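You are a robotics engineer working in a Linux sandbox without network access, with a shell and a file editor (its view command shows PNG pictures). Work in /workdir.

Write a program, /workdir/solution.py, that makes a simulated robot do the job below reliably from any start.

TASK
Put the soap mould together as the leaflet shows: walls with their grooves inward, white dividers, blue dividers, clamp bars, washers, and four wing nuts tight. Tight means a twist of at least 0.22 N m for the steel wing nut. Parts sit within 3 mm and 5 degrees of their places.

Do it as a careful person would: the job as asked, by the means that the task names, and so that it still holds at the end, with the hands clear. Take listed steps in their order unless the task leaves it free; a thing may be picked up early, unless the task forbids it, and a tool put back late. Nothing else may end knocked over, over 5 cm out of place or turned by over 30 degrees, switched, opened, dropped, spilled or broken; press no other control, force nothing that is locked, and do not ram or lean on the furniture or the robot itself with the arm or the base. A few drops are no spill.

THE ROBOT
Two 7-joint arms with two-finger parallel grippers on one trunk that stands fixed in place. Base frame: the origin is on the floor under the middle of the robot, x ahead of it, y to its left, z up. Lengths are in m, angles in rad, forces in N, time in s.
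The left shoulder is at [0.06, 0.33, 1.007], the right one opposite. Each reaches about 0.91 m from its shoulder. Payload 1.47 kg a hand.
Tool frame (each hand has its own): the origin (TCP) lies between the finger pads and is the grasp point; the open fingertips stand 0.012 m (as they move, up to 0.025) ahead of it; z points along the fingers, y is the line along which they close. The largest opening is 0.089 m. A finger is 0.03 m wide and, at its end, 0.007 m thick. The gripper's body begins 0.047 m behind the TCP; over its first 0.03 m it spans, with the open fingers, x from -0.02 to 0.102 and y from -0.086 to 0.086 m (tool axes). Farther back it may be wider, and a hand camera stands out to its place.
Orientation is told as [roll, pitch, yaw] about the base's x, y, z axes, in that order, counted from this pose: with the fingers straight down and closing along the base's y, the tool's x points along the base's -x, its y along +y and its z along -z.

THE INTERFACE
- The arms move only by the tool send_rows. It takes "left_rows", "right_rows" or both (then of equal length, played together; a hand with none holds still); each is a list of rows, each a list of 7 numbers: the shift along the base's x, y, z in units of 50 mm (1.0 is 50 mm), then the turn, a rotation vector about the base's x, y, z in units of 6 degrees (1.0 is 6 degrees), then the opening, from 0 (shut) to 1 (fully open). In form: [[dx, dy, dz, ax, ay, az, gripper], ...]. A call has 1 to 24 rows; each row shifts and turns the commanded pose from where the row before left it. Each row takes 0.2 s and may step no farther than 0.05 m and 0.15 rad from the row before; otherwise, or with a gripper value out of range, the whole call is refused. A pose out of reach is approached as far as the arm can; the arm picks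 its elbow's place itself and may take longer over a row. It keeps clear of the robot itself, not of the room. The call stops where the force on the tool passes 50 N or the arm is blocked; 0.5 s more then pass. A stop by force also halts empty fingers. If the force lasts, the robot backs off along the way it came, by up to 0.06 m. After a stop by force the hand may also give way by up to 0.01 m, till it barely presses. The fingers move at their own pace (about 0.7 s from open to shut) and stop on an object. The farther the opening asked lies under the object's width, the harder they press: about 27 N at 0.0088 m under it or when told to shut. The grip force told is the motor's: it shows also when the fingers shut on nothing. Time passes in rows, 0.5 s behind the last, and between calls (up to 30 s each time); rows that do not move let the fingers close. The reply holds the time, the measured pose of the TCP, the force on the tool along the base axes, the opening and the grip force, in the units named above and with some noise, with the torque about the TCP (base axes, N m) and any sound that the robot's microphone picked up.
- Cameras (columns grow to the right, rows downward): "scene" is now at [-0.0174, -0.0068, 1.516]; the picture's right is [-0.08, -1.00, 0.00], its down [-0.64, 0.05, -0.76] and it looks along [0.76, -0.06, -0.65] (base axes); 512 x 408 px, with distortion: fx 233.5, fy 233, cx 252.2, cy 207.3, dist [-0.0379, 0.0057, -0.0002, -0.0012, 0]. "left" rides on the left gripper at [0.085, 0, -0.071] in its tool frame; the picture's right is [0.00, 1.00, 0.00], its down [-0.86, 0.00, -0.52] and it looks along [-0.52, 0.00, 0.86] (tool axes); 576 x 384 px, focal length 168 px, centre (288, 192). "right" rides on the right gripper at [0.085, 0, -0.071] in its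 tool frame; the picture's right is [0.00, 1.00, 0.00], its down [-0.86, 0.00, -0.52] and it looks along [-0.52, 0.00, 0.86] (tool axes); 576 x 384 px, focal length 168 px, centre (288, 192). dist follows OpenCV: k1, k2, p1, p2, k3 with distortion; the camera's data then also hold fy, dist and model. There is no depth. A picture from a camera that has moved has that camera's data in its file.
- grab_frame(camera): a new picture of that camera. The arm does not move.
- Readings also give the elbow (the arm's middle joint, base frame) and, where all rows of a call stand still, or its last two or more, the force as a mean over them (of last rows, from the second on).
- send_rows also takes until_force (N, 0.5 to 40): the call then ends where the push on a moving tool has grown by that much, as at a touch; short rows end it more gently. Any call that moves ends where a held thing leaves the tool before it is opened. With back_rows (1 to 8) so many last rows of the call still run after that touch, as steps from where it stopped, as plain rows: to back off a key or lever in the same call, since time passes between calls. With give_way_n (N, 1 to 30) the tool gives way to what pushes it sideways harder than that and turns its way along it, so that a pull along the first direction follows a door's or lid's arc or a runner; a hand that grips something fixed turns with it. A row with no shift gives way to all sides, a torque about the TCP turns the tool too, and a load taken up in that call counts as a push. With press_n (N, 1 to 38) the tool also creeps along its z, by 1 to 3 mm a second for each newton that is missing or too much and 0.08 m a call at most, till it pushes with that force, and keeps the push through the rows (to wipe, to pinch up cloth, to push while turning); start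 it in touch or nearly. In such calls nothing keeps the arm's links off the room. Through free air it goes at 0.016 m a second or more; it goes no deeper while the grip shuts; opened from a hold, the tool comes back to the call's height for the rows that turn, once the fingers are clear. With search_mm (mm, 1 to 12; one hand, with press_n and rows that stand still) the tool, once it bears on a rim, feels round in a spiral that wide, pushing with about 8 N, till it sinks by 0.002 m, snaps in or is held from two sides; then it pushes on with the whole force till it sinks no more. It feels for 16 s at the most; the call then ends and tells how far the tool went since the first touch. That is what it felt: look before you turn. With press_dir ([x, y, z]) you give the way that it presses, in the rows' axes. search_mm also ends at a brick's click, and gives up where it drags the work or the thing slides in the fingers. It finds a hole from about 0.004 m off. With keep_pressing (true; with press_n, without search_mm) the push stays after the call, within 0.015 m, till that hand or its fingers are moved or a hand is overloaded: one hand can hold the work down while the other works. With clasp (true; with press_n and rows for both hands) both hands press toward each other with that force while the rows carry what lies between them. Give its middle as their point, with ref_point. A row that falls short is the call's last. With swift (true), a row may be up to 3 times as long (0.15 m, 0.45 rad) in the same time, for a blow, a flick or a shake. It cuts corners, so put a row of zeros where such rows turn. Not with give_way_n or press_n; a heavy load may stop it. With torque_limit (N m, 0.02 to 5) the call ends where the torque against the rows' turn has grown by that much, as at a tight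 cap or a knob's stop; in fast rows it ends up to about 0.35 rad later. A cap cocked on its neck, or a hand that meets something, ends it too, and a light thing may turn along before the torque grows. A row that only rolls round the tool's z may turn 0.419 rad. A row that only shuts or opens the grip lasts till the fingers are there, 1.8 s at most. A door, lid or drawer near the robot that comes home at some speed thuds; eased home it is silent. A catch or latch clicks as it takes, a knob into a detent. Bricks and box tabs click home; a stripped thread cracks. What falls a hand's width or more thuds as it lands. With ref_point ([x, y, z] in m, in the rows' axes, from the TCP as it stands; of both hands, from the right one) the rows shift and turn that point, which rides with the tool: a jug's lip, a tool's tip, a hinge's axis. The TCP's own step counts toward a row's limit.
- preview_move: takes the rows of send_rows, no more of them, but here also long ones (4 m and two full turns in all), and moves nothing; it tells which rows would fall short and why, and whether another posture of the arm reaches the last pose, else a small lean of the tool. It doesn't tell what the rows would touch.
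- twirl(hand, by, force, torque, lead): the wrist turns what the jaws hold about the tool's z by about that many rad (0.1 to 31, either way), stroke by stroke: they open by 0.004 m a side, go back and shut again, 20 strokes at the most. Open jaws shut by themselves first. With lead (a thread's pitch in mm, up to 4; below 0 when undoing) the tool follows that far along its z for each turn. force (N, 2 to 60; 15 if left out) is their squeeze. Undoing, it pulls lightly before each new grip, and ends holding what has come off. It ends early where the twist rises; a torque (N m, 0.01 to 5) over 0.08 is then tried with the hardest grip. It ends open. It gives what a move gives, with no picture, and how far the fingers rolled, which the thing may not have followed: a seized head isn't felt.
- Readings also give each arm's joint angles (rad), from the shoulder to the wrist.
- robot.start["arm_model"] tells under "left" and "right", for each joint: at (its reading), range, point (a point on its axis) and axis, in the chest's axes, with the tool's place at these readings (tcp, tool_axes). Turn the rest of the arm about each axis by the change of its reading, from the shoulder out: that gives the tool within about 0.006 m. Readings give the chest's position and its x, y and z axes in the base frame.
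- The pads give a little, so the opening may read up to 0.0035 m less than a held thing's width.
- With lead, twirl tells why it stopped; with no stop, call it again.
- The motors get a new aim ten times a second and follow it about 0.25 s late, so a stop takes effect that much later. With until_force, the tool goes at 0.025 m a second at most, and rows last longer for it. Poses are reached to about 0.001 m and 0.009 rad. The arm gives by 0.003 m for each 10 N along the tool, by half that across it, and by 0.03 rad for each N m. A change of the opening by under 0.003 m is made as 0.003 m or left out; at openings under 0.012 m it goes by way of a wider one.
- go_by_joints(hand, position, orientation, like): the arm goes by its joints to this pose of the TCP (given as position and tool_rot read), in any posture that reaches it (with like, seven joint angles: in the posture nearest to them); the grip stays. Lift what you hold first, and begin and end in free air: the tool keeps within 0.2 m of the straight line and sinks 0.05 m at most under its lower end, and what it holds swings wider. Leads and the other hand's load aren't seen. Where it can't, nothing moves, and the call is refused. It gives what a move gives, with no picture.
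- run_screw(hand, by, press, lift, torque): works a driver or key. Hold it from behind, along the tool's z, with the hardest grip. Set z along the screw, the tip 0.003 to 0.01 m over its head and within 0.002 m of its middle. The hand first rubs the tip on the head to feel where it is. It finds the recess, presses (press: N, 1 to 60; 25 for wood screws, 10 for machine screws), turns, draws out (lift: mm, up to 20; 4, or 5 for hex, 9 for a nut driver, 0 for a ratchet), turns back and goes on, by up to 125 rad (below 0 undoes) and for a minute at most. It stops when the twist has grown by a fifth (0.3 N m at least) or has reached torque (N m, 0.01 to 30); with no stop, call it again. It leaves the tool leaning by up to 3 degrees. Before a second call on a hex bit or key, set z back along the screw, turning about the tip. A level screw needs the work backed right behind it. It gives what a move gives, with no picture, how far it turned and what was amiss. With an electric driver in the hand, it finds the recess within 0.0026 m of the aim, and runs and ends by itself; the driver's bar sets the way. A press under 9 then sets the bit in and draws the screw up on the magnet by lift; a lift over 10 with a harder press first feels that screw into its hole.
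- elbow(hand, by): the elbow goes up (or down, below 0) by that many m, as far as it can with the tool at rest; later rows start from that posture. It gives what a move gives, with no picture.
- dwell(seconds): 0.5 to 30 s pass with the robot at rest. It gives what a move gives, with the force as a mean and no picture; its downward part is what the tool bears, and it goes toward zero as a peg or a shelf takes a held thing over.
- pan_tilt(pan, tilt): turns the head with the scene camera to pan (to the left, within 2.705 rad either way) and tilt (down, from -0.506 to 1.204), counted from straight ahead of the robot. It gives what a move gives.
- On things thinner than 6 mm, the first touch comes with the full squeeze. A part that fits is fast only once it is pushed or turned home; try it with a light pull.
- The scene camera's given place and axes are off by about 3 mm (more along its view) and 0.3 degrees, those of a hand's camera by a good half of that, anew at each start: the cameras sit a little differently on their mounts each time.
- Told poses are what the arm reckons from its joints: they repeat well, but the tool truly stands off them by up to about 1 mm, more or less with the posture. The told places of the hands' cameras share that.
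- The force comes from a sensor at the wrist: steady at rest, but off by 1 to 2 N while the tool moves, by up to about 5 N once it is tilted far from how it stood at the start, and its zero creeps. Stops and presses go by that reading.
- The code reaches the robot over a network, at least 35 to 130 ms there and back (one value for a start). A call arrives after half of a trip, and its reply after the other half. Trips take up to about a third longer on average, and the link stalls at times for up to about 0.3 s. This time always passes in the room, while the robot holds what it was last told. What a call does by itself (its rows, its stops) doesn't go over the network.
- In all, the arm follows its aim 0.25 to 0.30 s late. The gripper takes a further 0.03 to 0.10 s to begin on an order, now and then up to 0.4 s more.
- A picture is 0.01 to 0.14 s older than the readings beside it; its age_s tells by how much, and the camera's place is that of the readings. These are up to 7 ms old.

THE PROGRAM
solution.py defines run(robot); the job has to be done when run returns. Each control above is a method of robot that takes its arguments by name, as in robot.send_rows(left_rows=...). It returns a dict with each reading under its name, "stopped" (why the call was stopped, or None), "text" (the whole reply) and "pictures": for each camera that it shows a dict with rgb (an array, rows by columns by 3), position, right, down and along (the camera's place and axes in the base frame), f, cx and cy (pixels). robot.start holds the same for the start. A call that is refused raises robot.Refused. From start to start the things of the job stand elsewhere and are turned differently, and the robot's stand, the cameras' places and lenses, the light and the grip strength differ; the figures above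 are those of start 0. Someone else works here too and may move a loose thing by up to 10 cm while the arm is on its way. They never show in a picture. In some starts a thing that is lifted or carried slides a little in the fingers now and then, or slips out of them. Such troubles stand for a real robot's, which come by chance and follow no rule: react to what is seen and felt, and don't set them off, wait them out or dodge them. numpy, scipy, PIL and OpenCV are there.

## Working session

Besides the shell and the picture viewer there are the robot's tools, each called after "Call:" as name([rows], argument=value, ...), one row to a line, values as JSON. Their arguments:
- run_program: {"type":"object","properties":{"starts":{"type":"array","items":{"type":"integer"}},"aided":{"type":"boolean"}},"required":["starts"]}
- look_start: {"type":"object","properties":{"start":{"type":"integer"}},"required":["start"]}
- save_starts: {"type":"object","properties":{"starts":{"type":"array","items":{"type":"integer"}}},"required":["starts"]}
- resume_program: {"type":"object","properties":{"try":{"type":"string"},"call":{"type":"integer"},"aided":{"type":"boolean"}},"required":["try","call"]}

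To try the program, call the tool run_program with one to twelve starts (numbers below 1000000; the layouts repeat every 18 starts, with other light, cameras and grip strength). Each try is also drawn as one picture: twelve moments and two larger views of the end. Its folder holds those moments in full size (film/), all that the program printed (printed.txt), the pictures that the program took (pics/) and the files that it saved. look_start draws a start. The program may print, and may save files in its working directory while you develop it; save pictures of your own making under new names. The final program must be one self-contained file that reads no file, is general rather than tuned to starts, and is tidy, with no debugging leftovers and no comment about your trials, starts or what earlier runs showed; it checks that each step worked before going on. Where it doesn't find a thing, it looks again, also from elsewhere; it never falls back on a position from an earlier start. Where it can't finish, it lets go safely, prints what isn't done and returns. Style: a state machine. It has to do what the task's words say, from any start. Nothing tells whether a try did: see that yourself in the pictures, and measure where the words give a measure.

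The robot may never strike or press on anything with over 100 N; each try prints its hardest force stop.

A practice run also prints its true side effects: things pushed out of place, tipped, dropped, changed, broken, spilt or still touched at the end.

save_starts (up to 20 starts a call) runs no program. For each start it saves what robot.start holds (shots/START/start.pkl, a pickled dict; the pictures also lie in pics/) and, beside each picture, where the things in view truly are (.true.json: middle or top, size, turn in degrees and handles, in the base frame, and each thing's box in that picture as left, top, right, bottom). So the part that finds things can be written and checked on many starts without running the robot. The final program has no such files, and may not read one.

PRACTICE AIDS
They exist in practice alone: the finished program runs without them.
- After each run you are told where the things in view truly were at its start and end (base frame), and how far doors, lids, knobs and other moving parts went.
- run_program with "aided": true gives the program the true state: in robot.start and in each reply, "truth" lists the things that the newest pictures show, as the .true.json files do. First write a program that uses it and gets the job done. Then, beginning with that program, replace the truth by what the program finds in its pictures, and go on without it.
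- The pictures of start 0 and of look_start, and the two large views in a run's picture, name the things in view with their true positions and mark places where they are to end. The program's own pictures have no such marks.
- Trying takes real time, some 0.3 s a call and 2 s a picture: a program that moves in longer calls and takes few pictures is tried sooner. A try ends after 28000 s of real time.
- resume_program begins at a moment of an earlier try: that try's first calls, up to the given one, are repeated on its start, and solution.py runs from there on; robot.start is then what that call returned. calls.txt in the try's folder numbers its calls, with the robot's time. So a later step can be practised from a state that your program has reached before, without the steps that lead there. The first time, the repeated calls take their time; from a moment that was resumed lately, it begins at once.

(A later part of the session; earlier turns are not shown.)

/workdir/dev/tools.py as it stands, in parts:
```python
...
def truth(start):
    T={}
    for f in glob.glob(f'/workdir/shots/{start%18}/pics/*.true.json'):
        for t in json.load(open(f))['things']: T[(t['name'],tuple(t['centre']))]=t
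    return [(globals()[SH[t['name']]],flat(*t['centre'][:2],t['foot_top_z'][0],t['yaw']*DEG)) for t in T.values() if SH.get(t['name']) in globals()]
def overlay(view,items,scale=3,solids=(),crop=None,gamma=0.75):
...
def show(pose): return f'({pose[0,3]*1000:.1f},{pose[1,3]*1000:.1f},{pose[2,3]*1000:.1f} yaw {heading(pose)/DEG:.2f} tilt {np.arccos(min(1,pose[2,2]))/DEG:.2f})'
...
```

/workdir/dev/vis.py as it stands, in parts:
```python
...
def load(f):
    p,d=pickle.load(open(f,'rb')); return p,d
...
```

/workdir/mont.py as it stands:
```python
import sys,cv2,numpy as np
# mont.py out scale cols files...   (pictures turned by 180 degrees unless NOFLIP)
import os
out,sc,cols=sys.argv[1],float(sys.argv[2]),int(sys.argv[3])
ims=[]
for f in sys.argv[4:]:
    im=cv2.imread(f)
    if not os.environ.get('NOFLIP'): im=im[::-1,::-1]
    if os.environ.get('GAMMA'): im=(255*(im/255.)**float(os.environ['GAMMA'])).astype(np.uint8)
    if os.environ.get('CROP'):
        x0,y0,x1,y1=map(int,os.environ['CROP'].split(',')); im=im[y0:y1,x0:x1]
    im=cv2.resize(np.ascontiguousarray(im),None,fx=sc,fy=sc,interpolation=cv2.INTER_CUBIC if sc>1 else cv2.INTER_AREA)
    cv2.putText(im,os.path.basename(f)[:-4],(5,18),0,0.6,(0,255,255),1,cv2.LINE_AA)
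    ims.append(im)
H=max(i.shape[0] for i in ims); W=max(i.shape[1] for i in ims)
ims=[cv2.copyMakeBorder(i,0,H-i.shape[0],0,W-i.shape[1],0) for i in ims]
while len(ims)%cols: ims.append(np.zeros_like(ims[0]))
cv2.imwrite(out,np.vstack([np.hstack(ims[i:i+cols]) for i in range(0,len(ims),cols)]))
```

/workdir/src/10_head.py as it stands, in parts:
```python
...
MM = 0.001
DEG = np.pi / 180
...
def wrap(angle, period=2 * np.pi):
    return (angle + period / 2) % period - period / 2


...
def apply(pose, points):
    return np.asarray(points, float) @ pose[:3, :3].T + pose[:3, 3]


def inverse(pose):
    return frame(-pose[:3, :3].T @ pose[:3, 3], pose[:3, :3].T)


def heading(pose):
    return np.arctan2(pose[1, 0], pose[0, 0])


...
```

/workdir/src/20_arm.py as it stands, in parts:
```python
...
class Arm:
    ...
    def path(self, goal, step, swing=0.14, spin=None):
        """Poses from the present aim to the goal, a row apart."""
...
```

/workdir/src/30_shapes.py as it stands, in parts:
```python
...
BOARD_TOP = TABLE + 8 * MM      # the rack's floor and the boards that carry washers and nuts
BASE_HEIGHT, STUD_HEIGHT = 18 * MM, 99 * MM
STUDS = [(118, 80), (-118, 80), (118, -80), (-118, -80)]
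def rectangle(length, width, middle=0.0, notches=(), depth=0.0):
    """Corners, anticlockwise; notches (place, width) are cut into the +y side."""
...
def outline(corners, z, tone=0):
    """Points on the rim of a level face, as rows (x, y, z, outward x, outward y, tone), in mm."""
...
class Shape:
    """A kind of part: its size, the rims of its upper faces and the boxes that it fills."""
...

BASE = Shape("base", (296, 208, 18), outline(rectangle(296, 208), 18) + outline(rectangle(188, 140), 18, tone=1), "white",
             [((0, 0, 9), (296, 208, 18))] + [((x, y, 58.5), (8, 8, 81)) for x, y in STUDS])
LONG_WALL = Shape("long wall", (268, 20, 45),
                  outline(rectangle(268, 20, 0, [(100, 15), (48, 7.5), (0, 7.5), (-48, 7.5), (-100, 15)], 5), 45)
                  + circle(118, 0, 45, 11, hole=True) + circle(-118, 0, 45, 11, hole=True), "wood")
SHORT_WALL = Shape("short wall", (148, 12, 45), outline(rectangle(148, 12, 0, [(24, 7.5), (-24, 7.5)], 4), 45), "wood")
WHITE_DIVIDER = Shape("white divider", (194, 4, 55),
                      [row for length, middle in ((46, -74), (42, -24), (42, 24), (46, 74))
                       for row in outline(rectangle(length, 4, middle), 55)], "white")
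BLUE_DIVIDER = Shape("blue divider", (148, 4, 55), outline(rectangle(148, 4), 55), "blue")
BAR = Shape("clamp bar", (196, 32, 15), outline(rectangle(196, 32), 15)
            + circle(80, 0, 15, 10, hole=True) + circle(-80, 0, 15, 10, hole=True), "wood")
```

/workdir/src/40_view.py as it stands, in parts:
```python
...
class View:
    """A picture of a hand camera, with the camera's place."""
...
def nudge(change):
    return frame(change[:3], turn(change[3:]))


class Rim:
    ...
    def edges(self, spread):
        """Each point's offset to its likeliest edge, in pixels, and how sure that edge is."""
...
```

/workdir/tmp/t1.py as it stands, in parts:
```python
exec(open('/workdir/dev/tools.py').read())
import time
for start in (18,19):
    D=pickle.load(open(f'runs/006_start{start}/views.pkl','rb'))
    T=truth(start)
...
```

```bash
cd /workdir; cat > tmp/t2.py <<'E'
exec(open('/workdir/dev/tools.py').read())
def adjoint(T):
    R,p=T[:3,:3],T[:3,3]
    return np.block([[R,np.cross(p,R.T).T],[np.zeros((3,3)),R]])
def calib(V,pose,solids,shape=BASE,freez=False,verbose=False):
    C=np.eye(4); total=np.zeros(6)
    sl=np.array([.01,.01,.003 if freez else 1e-6,1e-6,1e-6,.05, .003,.003,.003,.004,.004,.004])
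    for spread in (5,4,3,2,1.2,.8,.6,.6):
        H=np.diag(sl**-2.); g=np.r_[np.zeros(6),-total/sl[6:]**2]; res=[]
        for v in V:
            v.pose=v.told@C
            r=Rim(v,shape,pose,solids+[(shape,pose)],max(4,2*spread)); o,s=r.edges(spread)
            J=np.hstack([r.slope,-r.slope@adjoint(inverse(pose)@v.pose)]); w=s/(1+(o/spread)**2)**2
            H+=J.T@(w[:,None]*J); g+=J.T@(w*o); res.append((r,o,s))
        d=np.linalg.solve(H,g); pose=pose@nudge(d[:6]); C=C@nudge(d[6:]); total+=d[6:]
    for v in V: v.pose=v.told@C
    return pose,C,total,res
if __name__=='__main__':
  out={}
  for start in (18,19,27,34):
    D=pickle.load(open(f'runs/006_start{start}/views.pkl','rb'))
    T=truth(start); b=[p for s,p in T if s is BASE][0]; others=[s for s in T if s[0] is not BASE]
    for side in ('left','right'):
        V=[View(d['pic'],d['width']) for d in D if d['side']==side and d['name']=='c']
        pose,C,tot,res=calib(V,b,others)
        out[start,side]=(pose,C)
        print(start,side,show(pose),'true',show(b),tot*1000,'q',np.array([np.mean(np.abs(o[s>.25])<.6) for r,o,s in res]))
        # residual by edge
        idx=np.concatenate([r.index for r,o,s in res]); mm=np.concatenate([o/np.abs(np.sum(r.slope[:,:3]*BASE.outward[r.index],1))*1000 for r,o,s in res]); ss=np.concatenate([s for r,o,s in res])
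        print('    edges',np.array([np.median(mm[(idx//24==k)&(ss>.25)]) for k in range(8)]))
        pv=np.array([ (lambda f:np.r_[(f.pose[:3,3]-pose[:3,3])*1000,wrap(heading(f.pose)-heading(pose))/DEG])(Fit([v],BASE,pose,others,search=False)) for v in V])
        print('    per view dx',pv[:,0],'dy',pv[:,1],'dyaw',pv[:,3])
  pickle.dump(out,open('tmp/calib.pkl','wb'))
E
python tmp/t2.py
```

```text
18 left (763.4,-45.9,740.0 yaw -92.82 tilt 0.00) true (763.0,-46.0,740.0 yaw -93.00 tilt 0.00) [ 1.09 -0.98 -1.33 -1.02 -0.71 -0.28] q [0.82 0.94 0.9  1.   0.86 0.91 0.85 0.96 0.94 0.93]
    edges [ 0.43 -0.15 -0.31  0.31 -0.23  0.3   0.08 -0.16]
    per view dx [-0.71  0.05 -0.15  0.11 -0.23 -0.4   0.67  0.18  0.07  0.15] dy [-0.12  0.17  0.4  -0.08 -0.33  0.06 -0.13 -0.18 -0.19  0.03] dyaw [-0.04 -0.03  0.03 -0.04 -0.13 -0.   -0.02 -0.   -0.03  0.06]
18 right (764.0,-44.8,740.0 yaw -92.64 tilt 0.00) true (763.0,-46.0,740.0 yaw -93.00 tilt 0.00) [ 0.09 -1.51  4.43 -0.04  0.62 -0.71] q [0.9  0.81 0.98 0.97 0.92 0.94 0.99 0.92 0.96 0.92]
    edges [ 0.3   0.16 -0.33  0.16 -0.35 -0.    0.03 -0.02]
    per view dx [ 0.11 -0.37  0.17  0.03 -0.17 -0.1   0.03  0.03  0.19  0.51] dy [-0.28  0.05  0.15 -0.33 -0.08 -0.07  0.07 -0.18  0.27  0.26] dyaw [-0.    0.01 -0.03 -0.12  0.12  0.04  0.06 -0.05  0.03  0.11]
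19 left (755.7,-34.6,740.0 yaw -100.28 tilt 0.00) true (755.0,-35.0,740.0 yaw -100.00 tilt 0.00) [-0.85 -0.   -3.04 -0.36  0.41  2.08] q [0.91 0.93 0.99 0.96 0.9  0.94 0.97 0.93 0.94 0.91]
    edges [ 0.47 -0.33 -0.4   0.34 -0.32  0.13  0.04 -0.16]
    per view dx [-0.16  0.12  0.14  0.19 -0.25 -0.14  0.04 -0.28  0.07  0.07] dy [ 0.06  0.05  0.18 -0.34 -0.1  -0.03  0.18 -0.16  0.18 -0.1 ] dyaw [-0.01 -0.    0.08 -0.05 -0.09  0.04 -0.05 -0.05  0.02 -0.08]
19 right (757.0,-34.9,740.0 yaw -100.52 tilt 0.00) true (755.0,-35.0,740.0 yaw -100.00 tilt 0.00) [-1.03 -0.89  2.34  0.25  2.73 -2.28] q [0.9  0.81 1.   0.83 0.94 0.88 0.99 0.88 0.94 0.92]
    edges [ 0.24  0.12 -0.52  0.28 -0.42  0.02 -0.07  0.1 ]
    per view dx [ 0.19 -0.22  0.24 -0.24 -0.09 -0.19  0.14  0.09  0.04  0.16] dy [-0.31  0.09 -0.   -0.11 -0.14  0.35 -0.06  0.02  0.13  0.03] dyaw [-0.03  0.05  0.03 -0.13  0.04  0.05  0.01  0.05  0.01 -0.  ]
27 left (721.2,-45.5,740.0 yaw -91.42 tilt 0.00) true (722.0,-45.0,740.0 yaw -91.00 tilt 0.00) [-0.14 -1.1  -0.28  0.09  0.33 -0.39] q [0.93 0.87 0.93 0.97 0.91 0.88 0.82 0.96 0.85 0.85]
    edges [ 0.12 -0.02 -0.49  0.33 -0.53  0.13 -0.05 -0.1 ]
    per view dx [-0.06  0.24 -0.14  0.02  0.1   0.44 -0.55 -0.15  0.29 -0.21] dy [-0.14  0.02  0.01 -0.06  0.27  0.22  0.24 -0.22  0.25 -0.35] dyaw [ 0.02 -0.04  0.05  0.    0.11  0.06  0.01 -0.11  0.18 -0.  ]
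27 right (721.9,-44.4,740.0 yaw -91.37 tilt 0.00) true (722.0,-45.0,740.0 yaw -91.00 tilt 0.00) [-0.47 -2.64 -0.08 -1.95  0.06  2.43] q [0.95 0.88 0.89 0.99 0.92 0.95 0.89 0.89 0.92 0.91]
    edges [ 0.12  0.33 -0.22  0.28 -0.33 -0.06 -0.02  0.  ]
    per view dx [-0.01 -0.03 -0.34 -0.05  0.03 -0.07  0.49  0.08 -0.05  0.32] dy [ 0.12  0.07  0.05 -0.27  0.14 -0.07 -0.13 -0.    0.51 -0.18] dyaw [-0.04  0.02 -0.03 -0.09  0.09 -0.04  0.05 -0.04  0.03  0.04]
34 left (775.2,-55.0,740.0 yaw -81.63 tilt 0.00) true (774.0,-55.0,740.0 yaw -82.00 tilt 0.00) [ 0.5  -0.98  0.98  1.68 -1.59 -0.03] q [0.94 0.93 0.93 0.96 0.9  0.89 0.94 0.91 0.89 0.93]
    edges [ 0.3  -0.24 -0.31  0.53 -0.4   0.28  0.06 -0.24]
    per view dx [-0.15  0.09 -0.03  0.17 -0.16  0.15  0.05 -0.1   0.08  0.17] dy [ 0.01  0.05  0.46 -0.15 -0.07  0.31  0.17 -0.42  0.3  -0.21] dyaw [-0.02  0.1   0.08  0.03 -0.1   0.01  0.   -0.03 -0.01 -0.05]
34 right (775.0,-54.9,740.0 yaw -81.51 tilt 0.00) true (774.0,-55.0,740.0 yaw -82.00 tilt 0.00) [-1.13 -1.96 -1.48  0.83 -1.44  0.37] q [0.96 0.89 1.   0.98 0.93 0.84 0.96 0.87 0.82 0.94]
    edges [ 0.38  0.11 -0.31  0.13 -0.32  0.1   0.1   0.06]
    per view dx [-0.13 -0.07  0.    0.07  0.09 -0.45  0.38 -0.19 -0.13  0.22] dy [ 0.23  0.29  0.07 -0.3  -0.15 -0.26 -0.01 -0.2   0.7  -0.17] dyaw [ 0.05  0.02  0.03 -0.12  0.03  0.11 -0.03 -0.01 -0.05  0.07]
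```

```bash
cd /workdir; cat > tmp/t3.py <<'E'
exec(open('/workdir/dev/tools.py').read())
cal=pickle.load(open('tmp/calib.pkl','rb'))
ims=[]
for start in (18,19,27,34):
    D=pickle.load(open(f'runs/006_start{start}/views.pkl','rb'))
    T=truth(start)
    V=[View(d['pic'],d['width'],cal[start,d['side']][1]) for d in D]
    F=[]
    for shape,pose in T:
        sl=RESTING.copy(); sl[2]=0.002
        f=Fit(V,shape,pose,[s for s in T if s[1] is not pose],slack=sl); F.append((shape,f.pose))
        d=apply(inverse(pose),f.pose[:3,3])*1000
        if start in (18,34): print(start,shape.name,d,f'{wrap(heading(f.pose)-heading(pose))/DEG:.2f} q={f.quality:.2f} n={f.count}')
    if start==18:
        cv2.imwrite('tmp/a.png',np.vstack([overlay(V[4],F,4,F,(60,20,500,260)),overlay(V[7],F,4,F,(136,20,576,260))]))
E
python tmp/t3.py
```

```text
18 base [-0.75  0.43  0.55] 0.31 q=0.93 n=4091
18 long wall [ 0.67 -0.6  -0.91] -0.21 q=0.89 n=2655
18 short wall [ 0.87 -1.03 -1.07] 0.23 q=0.82 n=779
18 clamp bar [-0.13 -1.19 -1.96] 0.01 q=0.95 n=1353
18 long wall [ 0.72 -0.04 -0.86] 0.32 q=0.85 n=2054
18 short wall [-0.06 -0.82 -1.2 ] -0.16 q=0.78 n=597
18 clamp bar [-0.39 -0.44 -1.69] -0.17 q=0.98 n=2337
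18 white divider [ 0.2   0.67 -0.8 ] 0.34 q=0.86 n=1107
18 white divider [ 0.83  1.25 -0.67] 0.31 q=0.91 n=848
18 blue divider [ 1.02  0.4  -0.77] 0.33 q=0.96 n=418
18 blue divider [ 1.33  0.82 -0.7 ] 0.26 q=0.97 n=313
18 blue divider [ 0.84  0.68 -0.81] 0.42 q=0.94 n=258
34 base [0.04 0.94 0.21] 0.41 q=0.96 n=4081
34 long wall [-0.15 -0.57 -1.18] -0.39 q=0.95 n=2792
34 short wall [-0.28 -1.03 -1.02] -0.10 q=0.90 n=771
34 clamp bar [-0.62 -0.89 -1.95] 0.31 q=0.97 n=1359
34 long wall [ 0.01 -0.71 -1.05] 0.44 q=0.94 n=2036
34 short wall [ 0.28 -0.77 -0.71] 0.06 q=0.93 n=522
34 clamp bar [-0.59  0.41 -1.8 ] 0.49 q=0.97 n=2257
34 white divider [ 0.96 -0.07 -0.65] 0.26 q=0.83 n=1062
34 white divider [ 0.78 -0.26 -0.47] 0.18 q=0.83 n=833
34 blue divider [ 0.52 -0.36 -0.49] 0.20 q=0.90 n=444
34 blue divider [ 1.58  0.13 -0.57] 0.14 q=0.87 n=395
34 blue divider [ 0.93  0.03 -0.6 ] 0.22 q=0.94 n=346
```

View /workdir/tmp/a.png

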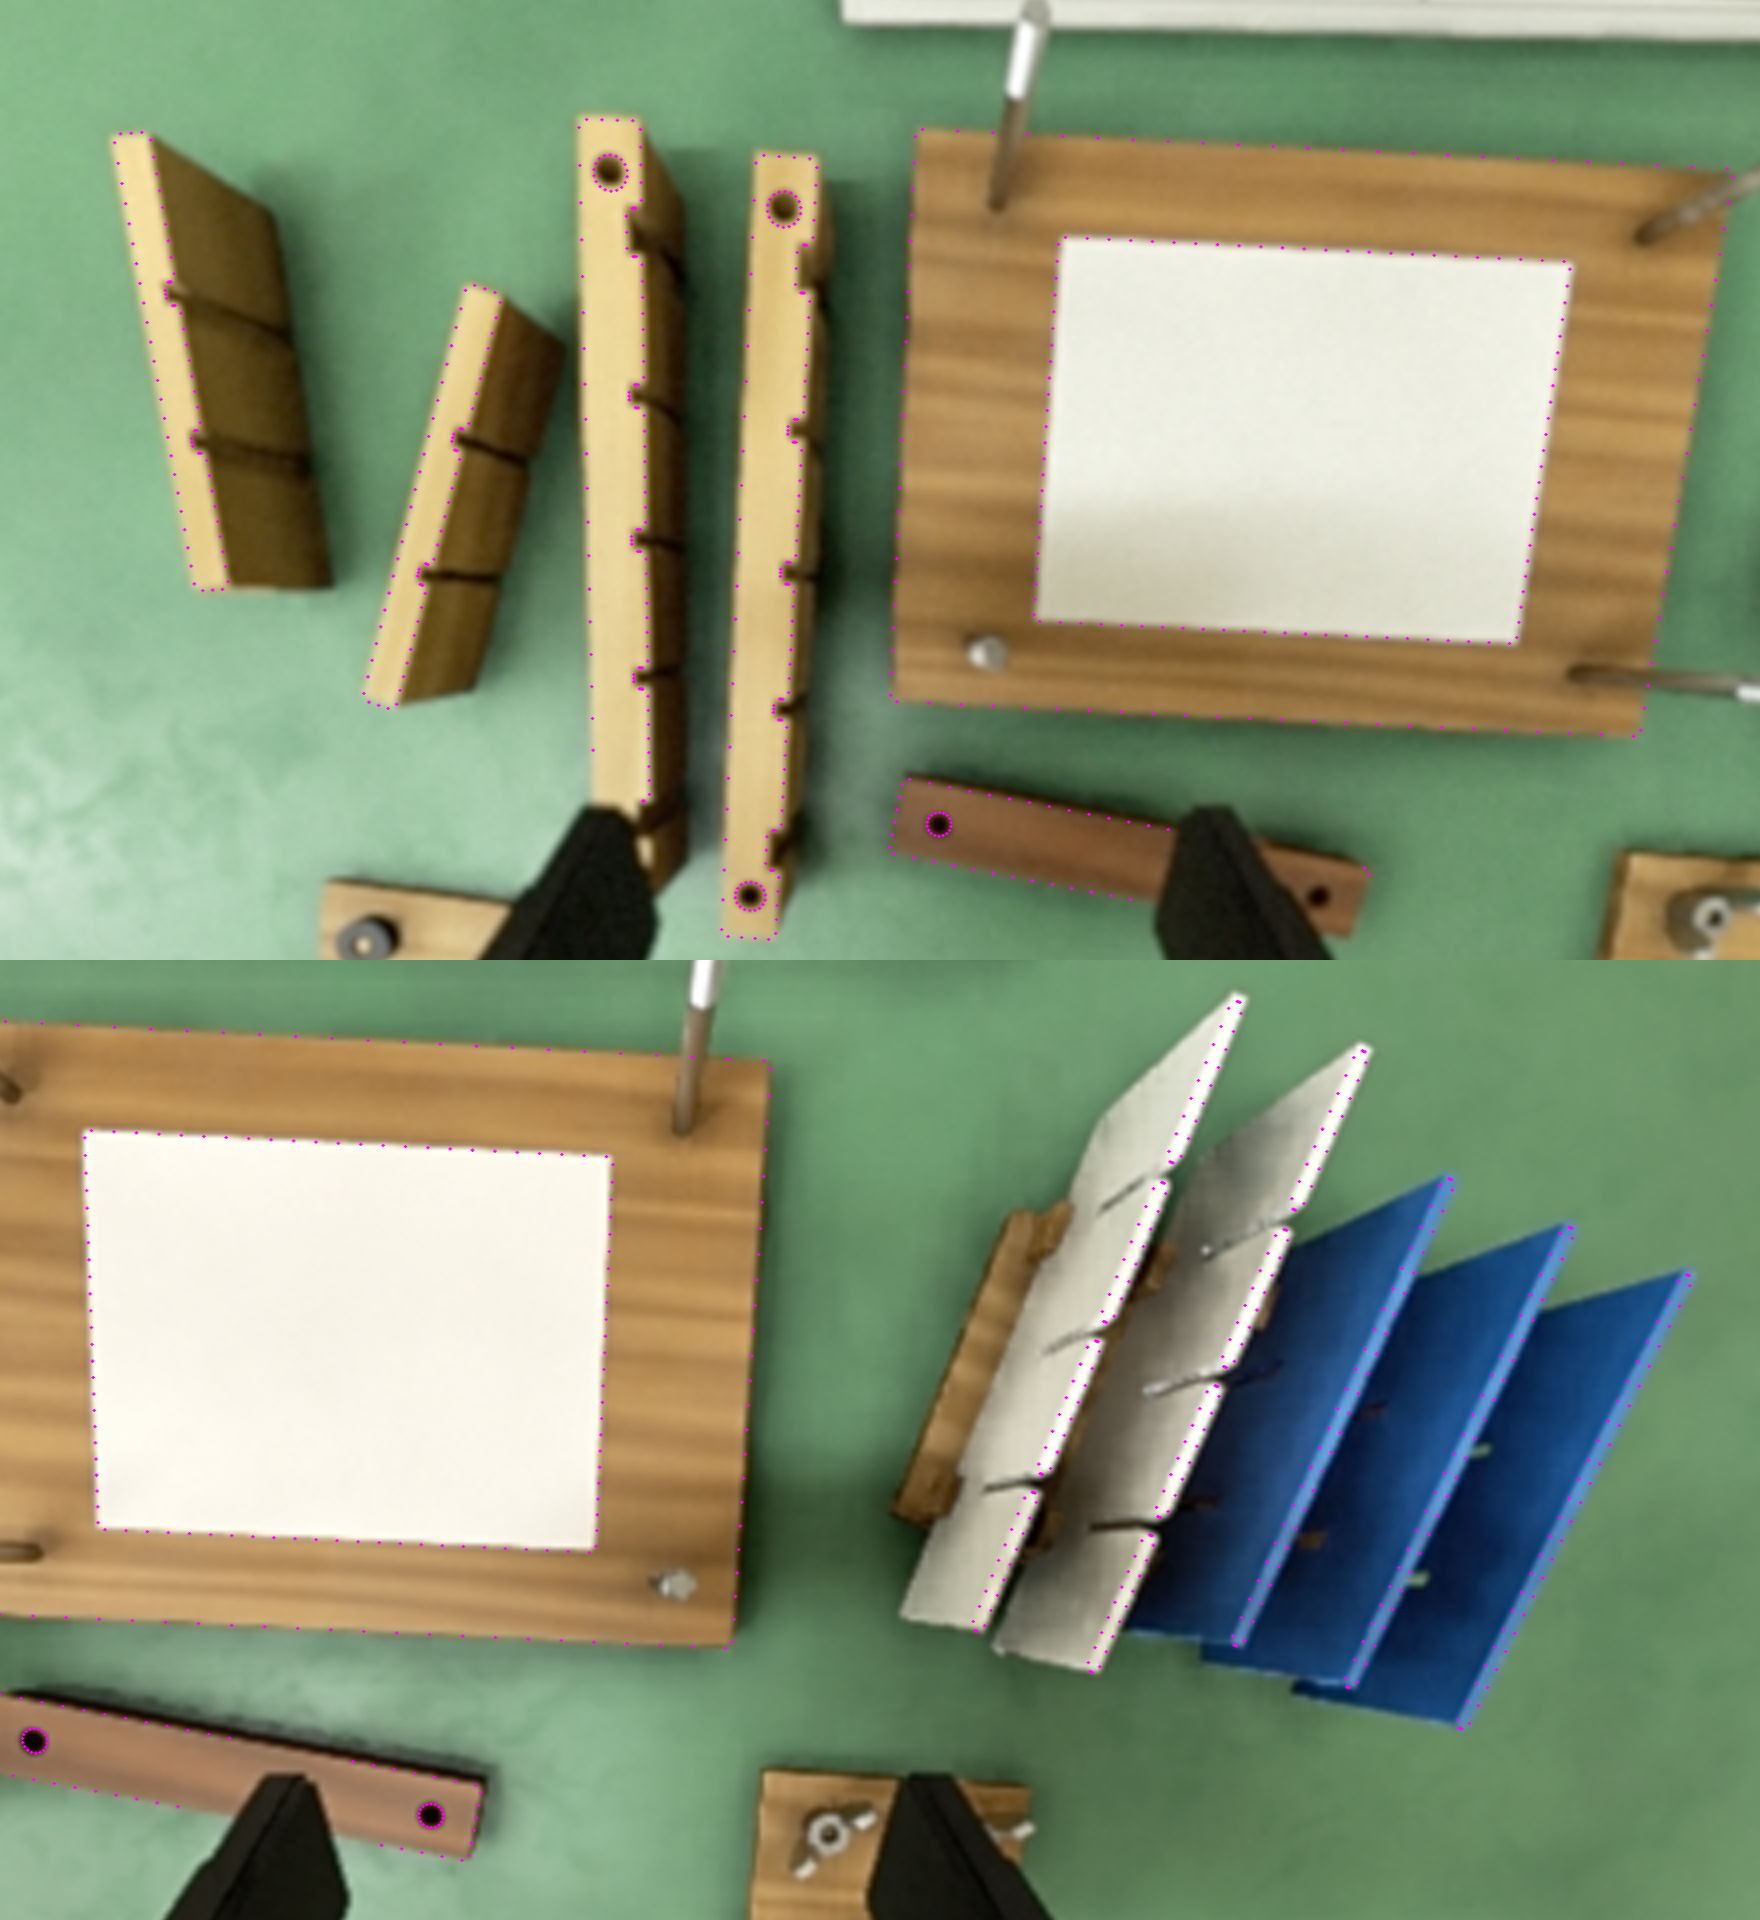

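```bash
cd /workdir; cat > tmp/t4.py <<'E'
exec(open('/workdir/tmp/t2.py').read().split("if __name__")[0])
from scipy.optimize import least_squares
def mk(zb,zl,L=296,W=208,l=188,w=140): return Shape("base", (296, 208, zb), outline(rectangle(L,W), zb) + outline(rectangle(l,w), zl, tone=1), "white",[((0, 0, 9), (296, 208, 18))] + [((x, y, 58.5), (8, 8, 81)) for x, y in STUDS])
data={s:pickle.load(open(f'runs/006_start{s}/views.pkl','rb')) for s in (18,19,27,34)}
for zb,zl in ((19,19),(18.5,19),(18,19),(18,20)):
    B=mk(zb,zl); E=[];Z={};tots=[];q=[]
    for start,D in data.items():
        T=truth(start); b=[p for s,p in T if s is BASE][0]; others=[s for s in T if s[0] is not BASE]
        V=[]
        for side in ('left','right'):
            Vs=[View(d['pic'],d['width']) for d in D if d['side']==side and d['name']!='f']
            pose,C,tot,res=calib(Vs,b,others,B); V+=Vs; tots.append(tot)
            idx=np.concatenate([r.index for r,o,s in res]); mm=np.concatenate([o/np.abs(np.sum(r.slope[:,:3]*BASE.outward[r.index],1))*1000 for r,o,s in res]); ss=np.concatenate([s for r,o,s in res])
            E.append([np.median(mm[(idx//24==k)&(ss>.25)]) for k in range(8)]); q.append(np.mean(np.abs(np.concatenate([o for r,o,s in res]))<.3))
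        for shape,pose in others:
            sl=RESTING.copy(); sl[2]=0.002
            f=Fit(V,shape,pose,[s for s in T if s[1] is not pose],slack=sl); Z.setdefault(shape.name,[]).append((f.pose[2,3]-pose[2,3])*1000)
    print(zb,zl,'edges',np.mean(E,0),'q',np.mean(q).round(3),'mean corr',np.mean(tots,0)*1000,{k:np.mean(v).round(2).item() for k,v in Z.items()})
E
python tmp/t4.py
```

```text
19 19 edges [ 0.15 -0.25 -0.5   0.13 -0.4  -0.04 -0.12 -0.19] q 0.602 mean corr [-0.29 -0.68 -0.55  0.71  0.27  0.37] {'long wall': -0.03, 'short wall': 0.2, 'clamp bar': -0.87, 'white divider': -0.02, 'blue divider': 0.25}
18.5 19 edges [ 0.13 -0.04 -0.25  0.25 -0.42 -0.11 -0.25 -0.3 ] q 0.618 mean corr [-0.28 -0.81 -0.32  0.5   0.24  0.38] {'long wall': -0.27, 'short wall': -0.02, 'clamp bar': -1.08, 'white divider': -0.23, 'blue divider': 0.08}
18 19 edges [ 0.14  0.17 -0.04  0.36 -0.42 -0.18 -0.39 -0.38] q 0.588 mean corr [-0.27 -0.94 -0.1   0.3   0.21  0.45] {'long wall': -0.51, 'short wall': -0.23, 'clamp bar': -1.29, 'white divider': -0.45, 'blue divider': -0.09}
18 20 edges [ 0.12  0.55  0.33  0.59 -0.42 -0.34 -0.71 -0.6 ] q 0.469 mean corr [-0.32 -0.61 -0.56  0.53  0.41  0.68] {'long wall': -0.01, 'short wall': 0.15, 'clamp bar': -0.74, 'white divider': 0.04, 'blue divider': 0.33}
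```

```bash
cd /workdir; python - <<'E'
import re
s=open('src/30_shapes.py').read()
s=s.replace('outline(rectangle(296, 208), 18) + outline(rectangle(188, 140), 18, tone=1)','outline(rectangle(296, 208), 18.6) + outline(rectangle(187.7, 139.4), 19, tone=1)').replace('BASE_HEIGHT, STUD_HEIGHT = 18 * MM','BASE_HEIGHT, STUD_HEIGHT = 18.8 * MM')
s=s.replace('outline(rectangle(196, 32), 15)','outline(rectangle(196, 32), 14.3)').replace('0, 15, 10, hole','0, 14.3, 10, hole')
open('src/30_shapes.py','w').write(s)
E
cat > tmp/t5.py <<'E'
exec(open('/workdir/tmp/t2.py').read().split("if __name__")[0])
data={s:pickle.load(open(f'runs/006_start{s}/views.pkl','rb')) for s in (18,19,27,34)}
R={}; cal={}
for start,D in data.items():
    T=truth(start); b=[p for s,p in T if s is BASE][0]; others=[s for s in T if s[0] is not BASE]
    V=[]
    for side in ('left','right'):
        Vs=[View(d['pic'],d['width']) for d in D if d['side']==side and d['name']!='f']
        pose,C,tot,res=calib(Vs,b,others); V+=Vs; cal[start,side]=(pose,C)
    for shape,pose in others:
        so=[s for s in T if s[1] is not pose]
        f=Fit(V,shape,pose,so)
        for r in f.rims:
            if not len(r.index): continue
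            o,s=r.edges(1.5); sc=np.abs(np.sum(r.slope[:,:3]*shape.outward[r.index],1))/1000
            for i,oo,ss,k in zip(r.index,o,s,sc):
                if ss>.25 and k>0.8: R.setdefault(shape.name,{}).setdefault(i,[]).append(oo/k)
pickle.dump(cal,open('tmp/calib.pkl','wb'))
for shape in (LONG_WALL,SHORT_WALL,WHITE_DIVIDER,BLUE_DIVIDER,BAR):
    print(shape.name); groups={}
    for i,v in R[shape.name].items():
        p=shape.points[i]*1000; o=shape.outward[i]
        if abs(o[0])>.999 : key=('x',round(p[0],1),int(o[0]))
        elif abs(o[1])>.999: key=('y',round(p[1],1),int(o[1]))
        else: key=('c',np.sign(p[0]),(int(np.sign(o[0])),int(np.sign(o[1]))))
        groups.setdefault(key,[]).extend(v)
    print('  ','; '.join(f'{k[0]}={k[1]} {k[2]}: {np.median(v):+.2f}' for k,v in sorted(groups.items())))
E
python tmp/t5.py; python - <<'E'
import sys; sys.path.insert(0,'/workdir/dev')
from vis import *
import glob
ims=[]
for n,o,yaw,w,h in (('wall3',0,0,0,0),):
    pass
E
NOFLIP=1 GAMMA=0.7 python mont.py tmp/a.png 1.6 2 runs/002_start0/{wall3,wall4,wall5,wash1}.png runs/004_start0/{v1,v3}.png
```

```text
long wall
   c=-1.0 (-1, -1): +0.49; c=-1.0 (-1, 1): +0.17; c=-1.0 (1, -1): +0.58; c=-1.0 (1, 1): +0.18; c=1.0 (-1, -1): +0.44; c=1.0 (-1, 1): -0.01; c=1.0 (1, -1): +0.41; c=1.0 (1, 1): +0.16; x=-134.0 -1: -0.03; x=-123.5 1: +0.41; x=-112.5 -1: +0.44; x=-107.5 1: +0.05; x=-92.5 -1: -0.19; x=-51.8 1: +0.08; x=-44.2 -1: +0.21; x=-3.8 1: +0.01; x=3.8 -1: +0.25; x=44.2 1: +0.16; x=51.8 -1: +0.06; x=92.5 1: -0.08; x=107.5 -1: -0.25; x=112.5 1: +0.26; x=123.5 -1: +0.12; x=134.0 1: +0.07; y=-10.0 -1: +0.27; y=5.0 1: +0.01; y=10.0 1: -0.09
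short wall
   x=-74.0 -1: -1.12; x=-27.8 1: +0.07; x=-20.2 -1: +0.35; x=20.2 1: -0.08; x=27.8 -1: +0.41; x=74.0 1: -0.60; y=-6.0 -1: +0.50; y=2.0 1: -0.00; y=6.0 1: +0.01
white divider
   x=-97.0 -1: +0.31; x=-51.0 1: -0.14; x=-45.0 -1: -0.42; x=-3.0 1: -0.11; x=3.0 -1: -0.02; x=45.0 1: -0.03; x=51.0 -1: -0.24; x=97.0 1: +0.73; y=-2.0 -1: +0.28; y=2.0 1: +0.20
blue divider
   x=-74.0 -1: +0.20; x=74.0 1: +0.15; y=-2.0 -1: +0.20; y=2.0 1: +0.20
clamp bar
   c=-1.0 (-1, -1): +0.20; c=-1.0 (-1, 1): -0.32; c=-1.0 (1, -1): -0.16; c=-1.0 (1, 1): -0.74; c=1.0 (-1, -1): -0.19; c=1.0 (-1, 1): -0.64; c=1.0 (1, -1): +0.02; c=1.0 (1, 1): -0.49; x=-98.0 -1: +0.05; x=-85.0 1: -0.48; x=-75.0 -1: +0.05; x=75.0 1: -0.15; x=85.0 -1: -0.31; x=98.0 1: +0.08; y=-16.0 -1: +0.12; y=16.0 1: -0.31
```

View /workdir/tmp/a.png

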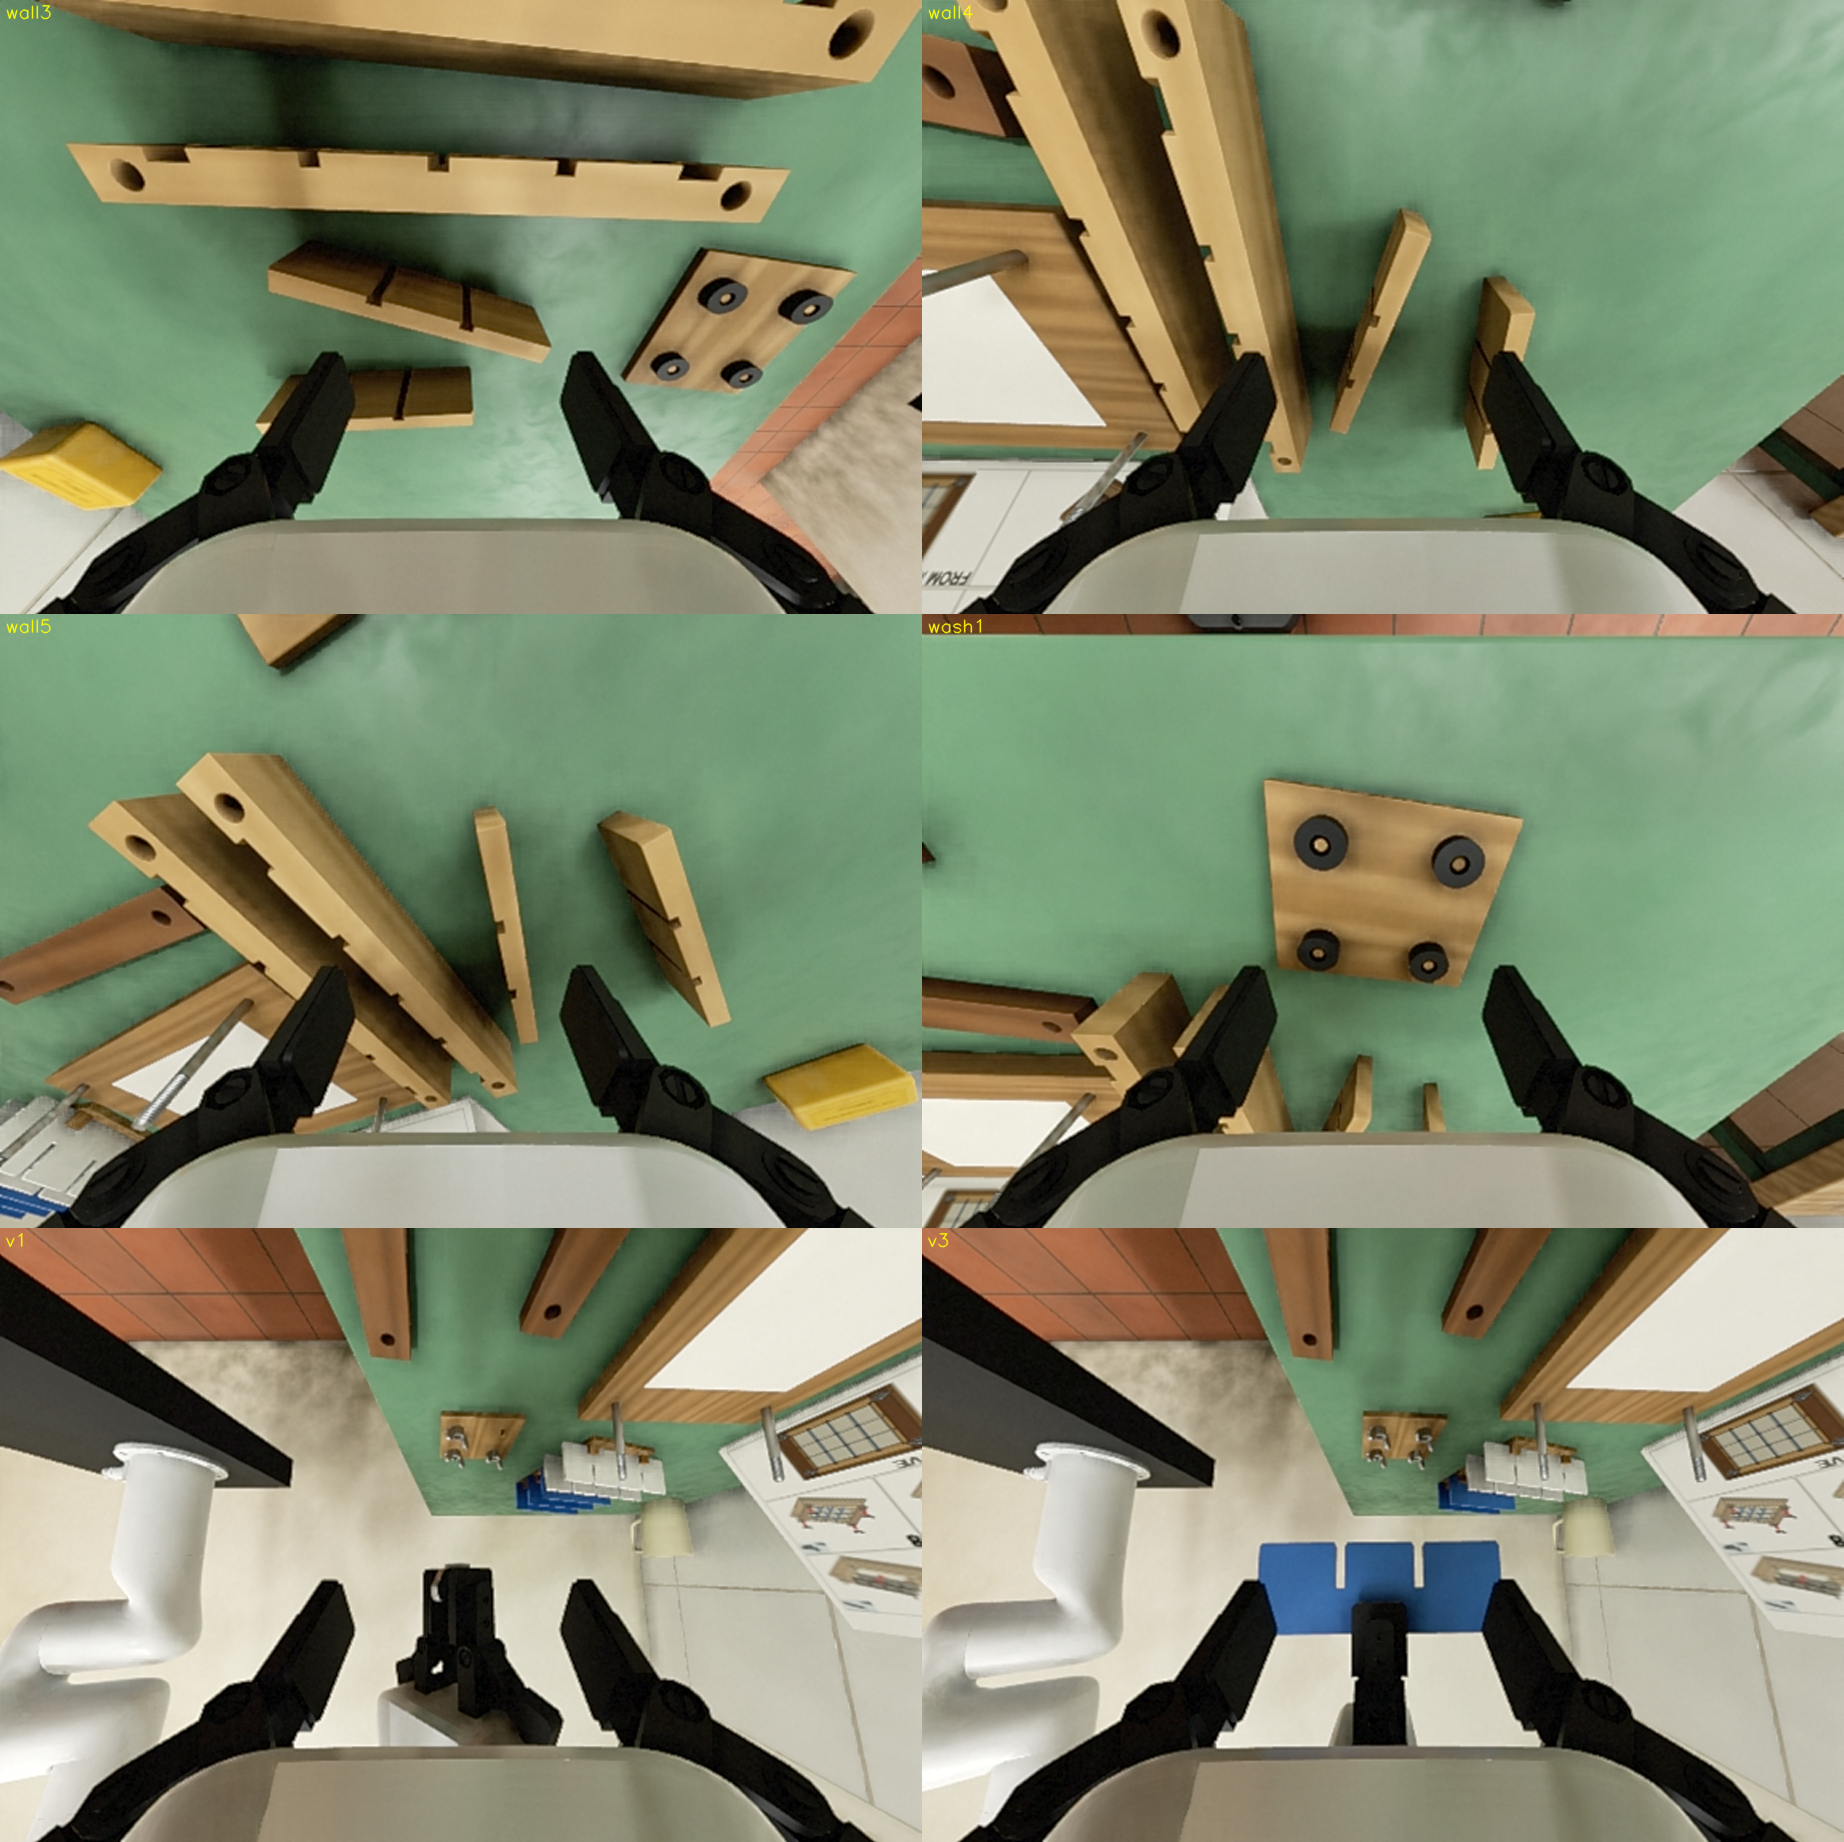

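```bash
cd /workdir; cat > tmp/t6.py <<'E'
import sys; sys.path.insert(0,'/workdir/dev')
from vis import *
ims=[]
for f,crop in (('runs/004_start0/n2.pkl',(120,95,340,275)),('runs/003_start0/s2.pkl',(0,0,220,120)),('runs/003_start0/f100.pkl',(380,120,576,290)),('runs/004_start0/n3.pkl',(200,170,380,290))):
    p,d=load(f); im=p['rgb'][crop[1]:crop[3],crop[0]:crop[2],::-1]
    im=cv2.resize(np.uint8(255*(im/255.)**0.7),None,fx=4,fy=4,interpolation=cv2.INTER_CUBIC); ims.append(cv2.copyMakeBorder(im,0,720-im.shape[0],0,880-im.shape[1],0))
cv2.imwrite('tmp/a.png',np.vstack([np.hstack(ims[:2]),np.hstack(ims[2:])]))
E
python tmp/t6.py
```

```text
(no output)
```

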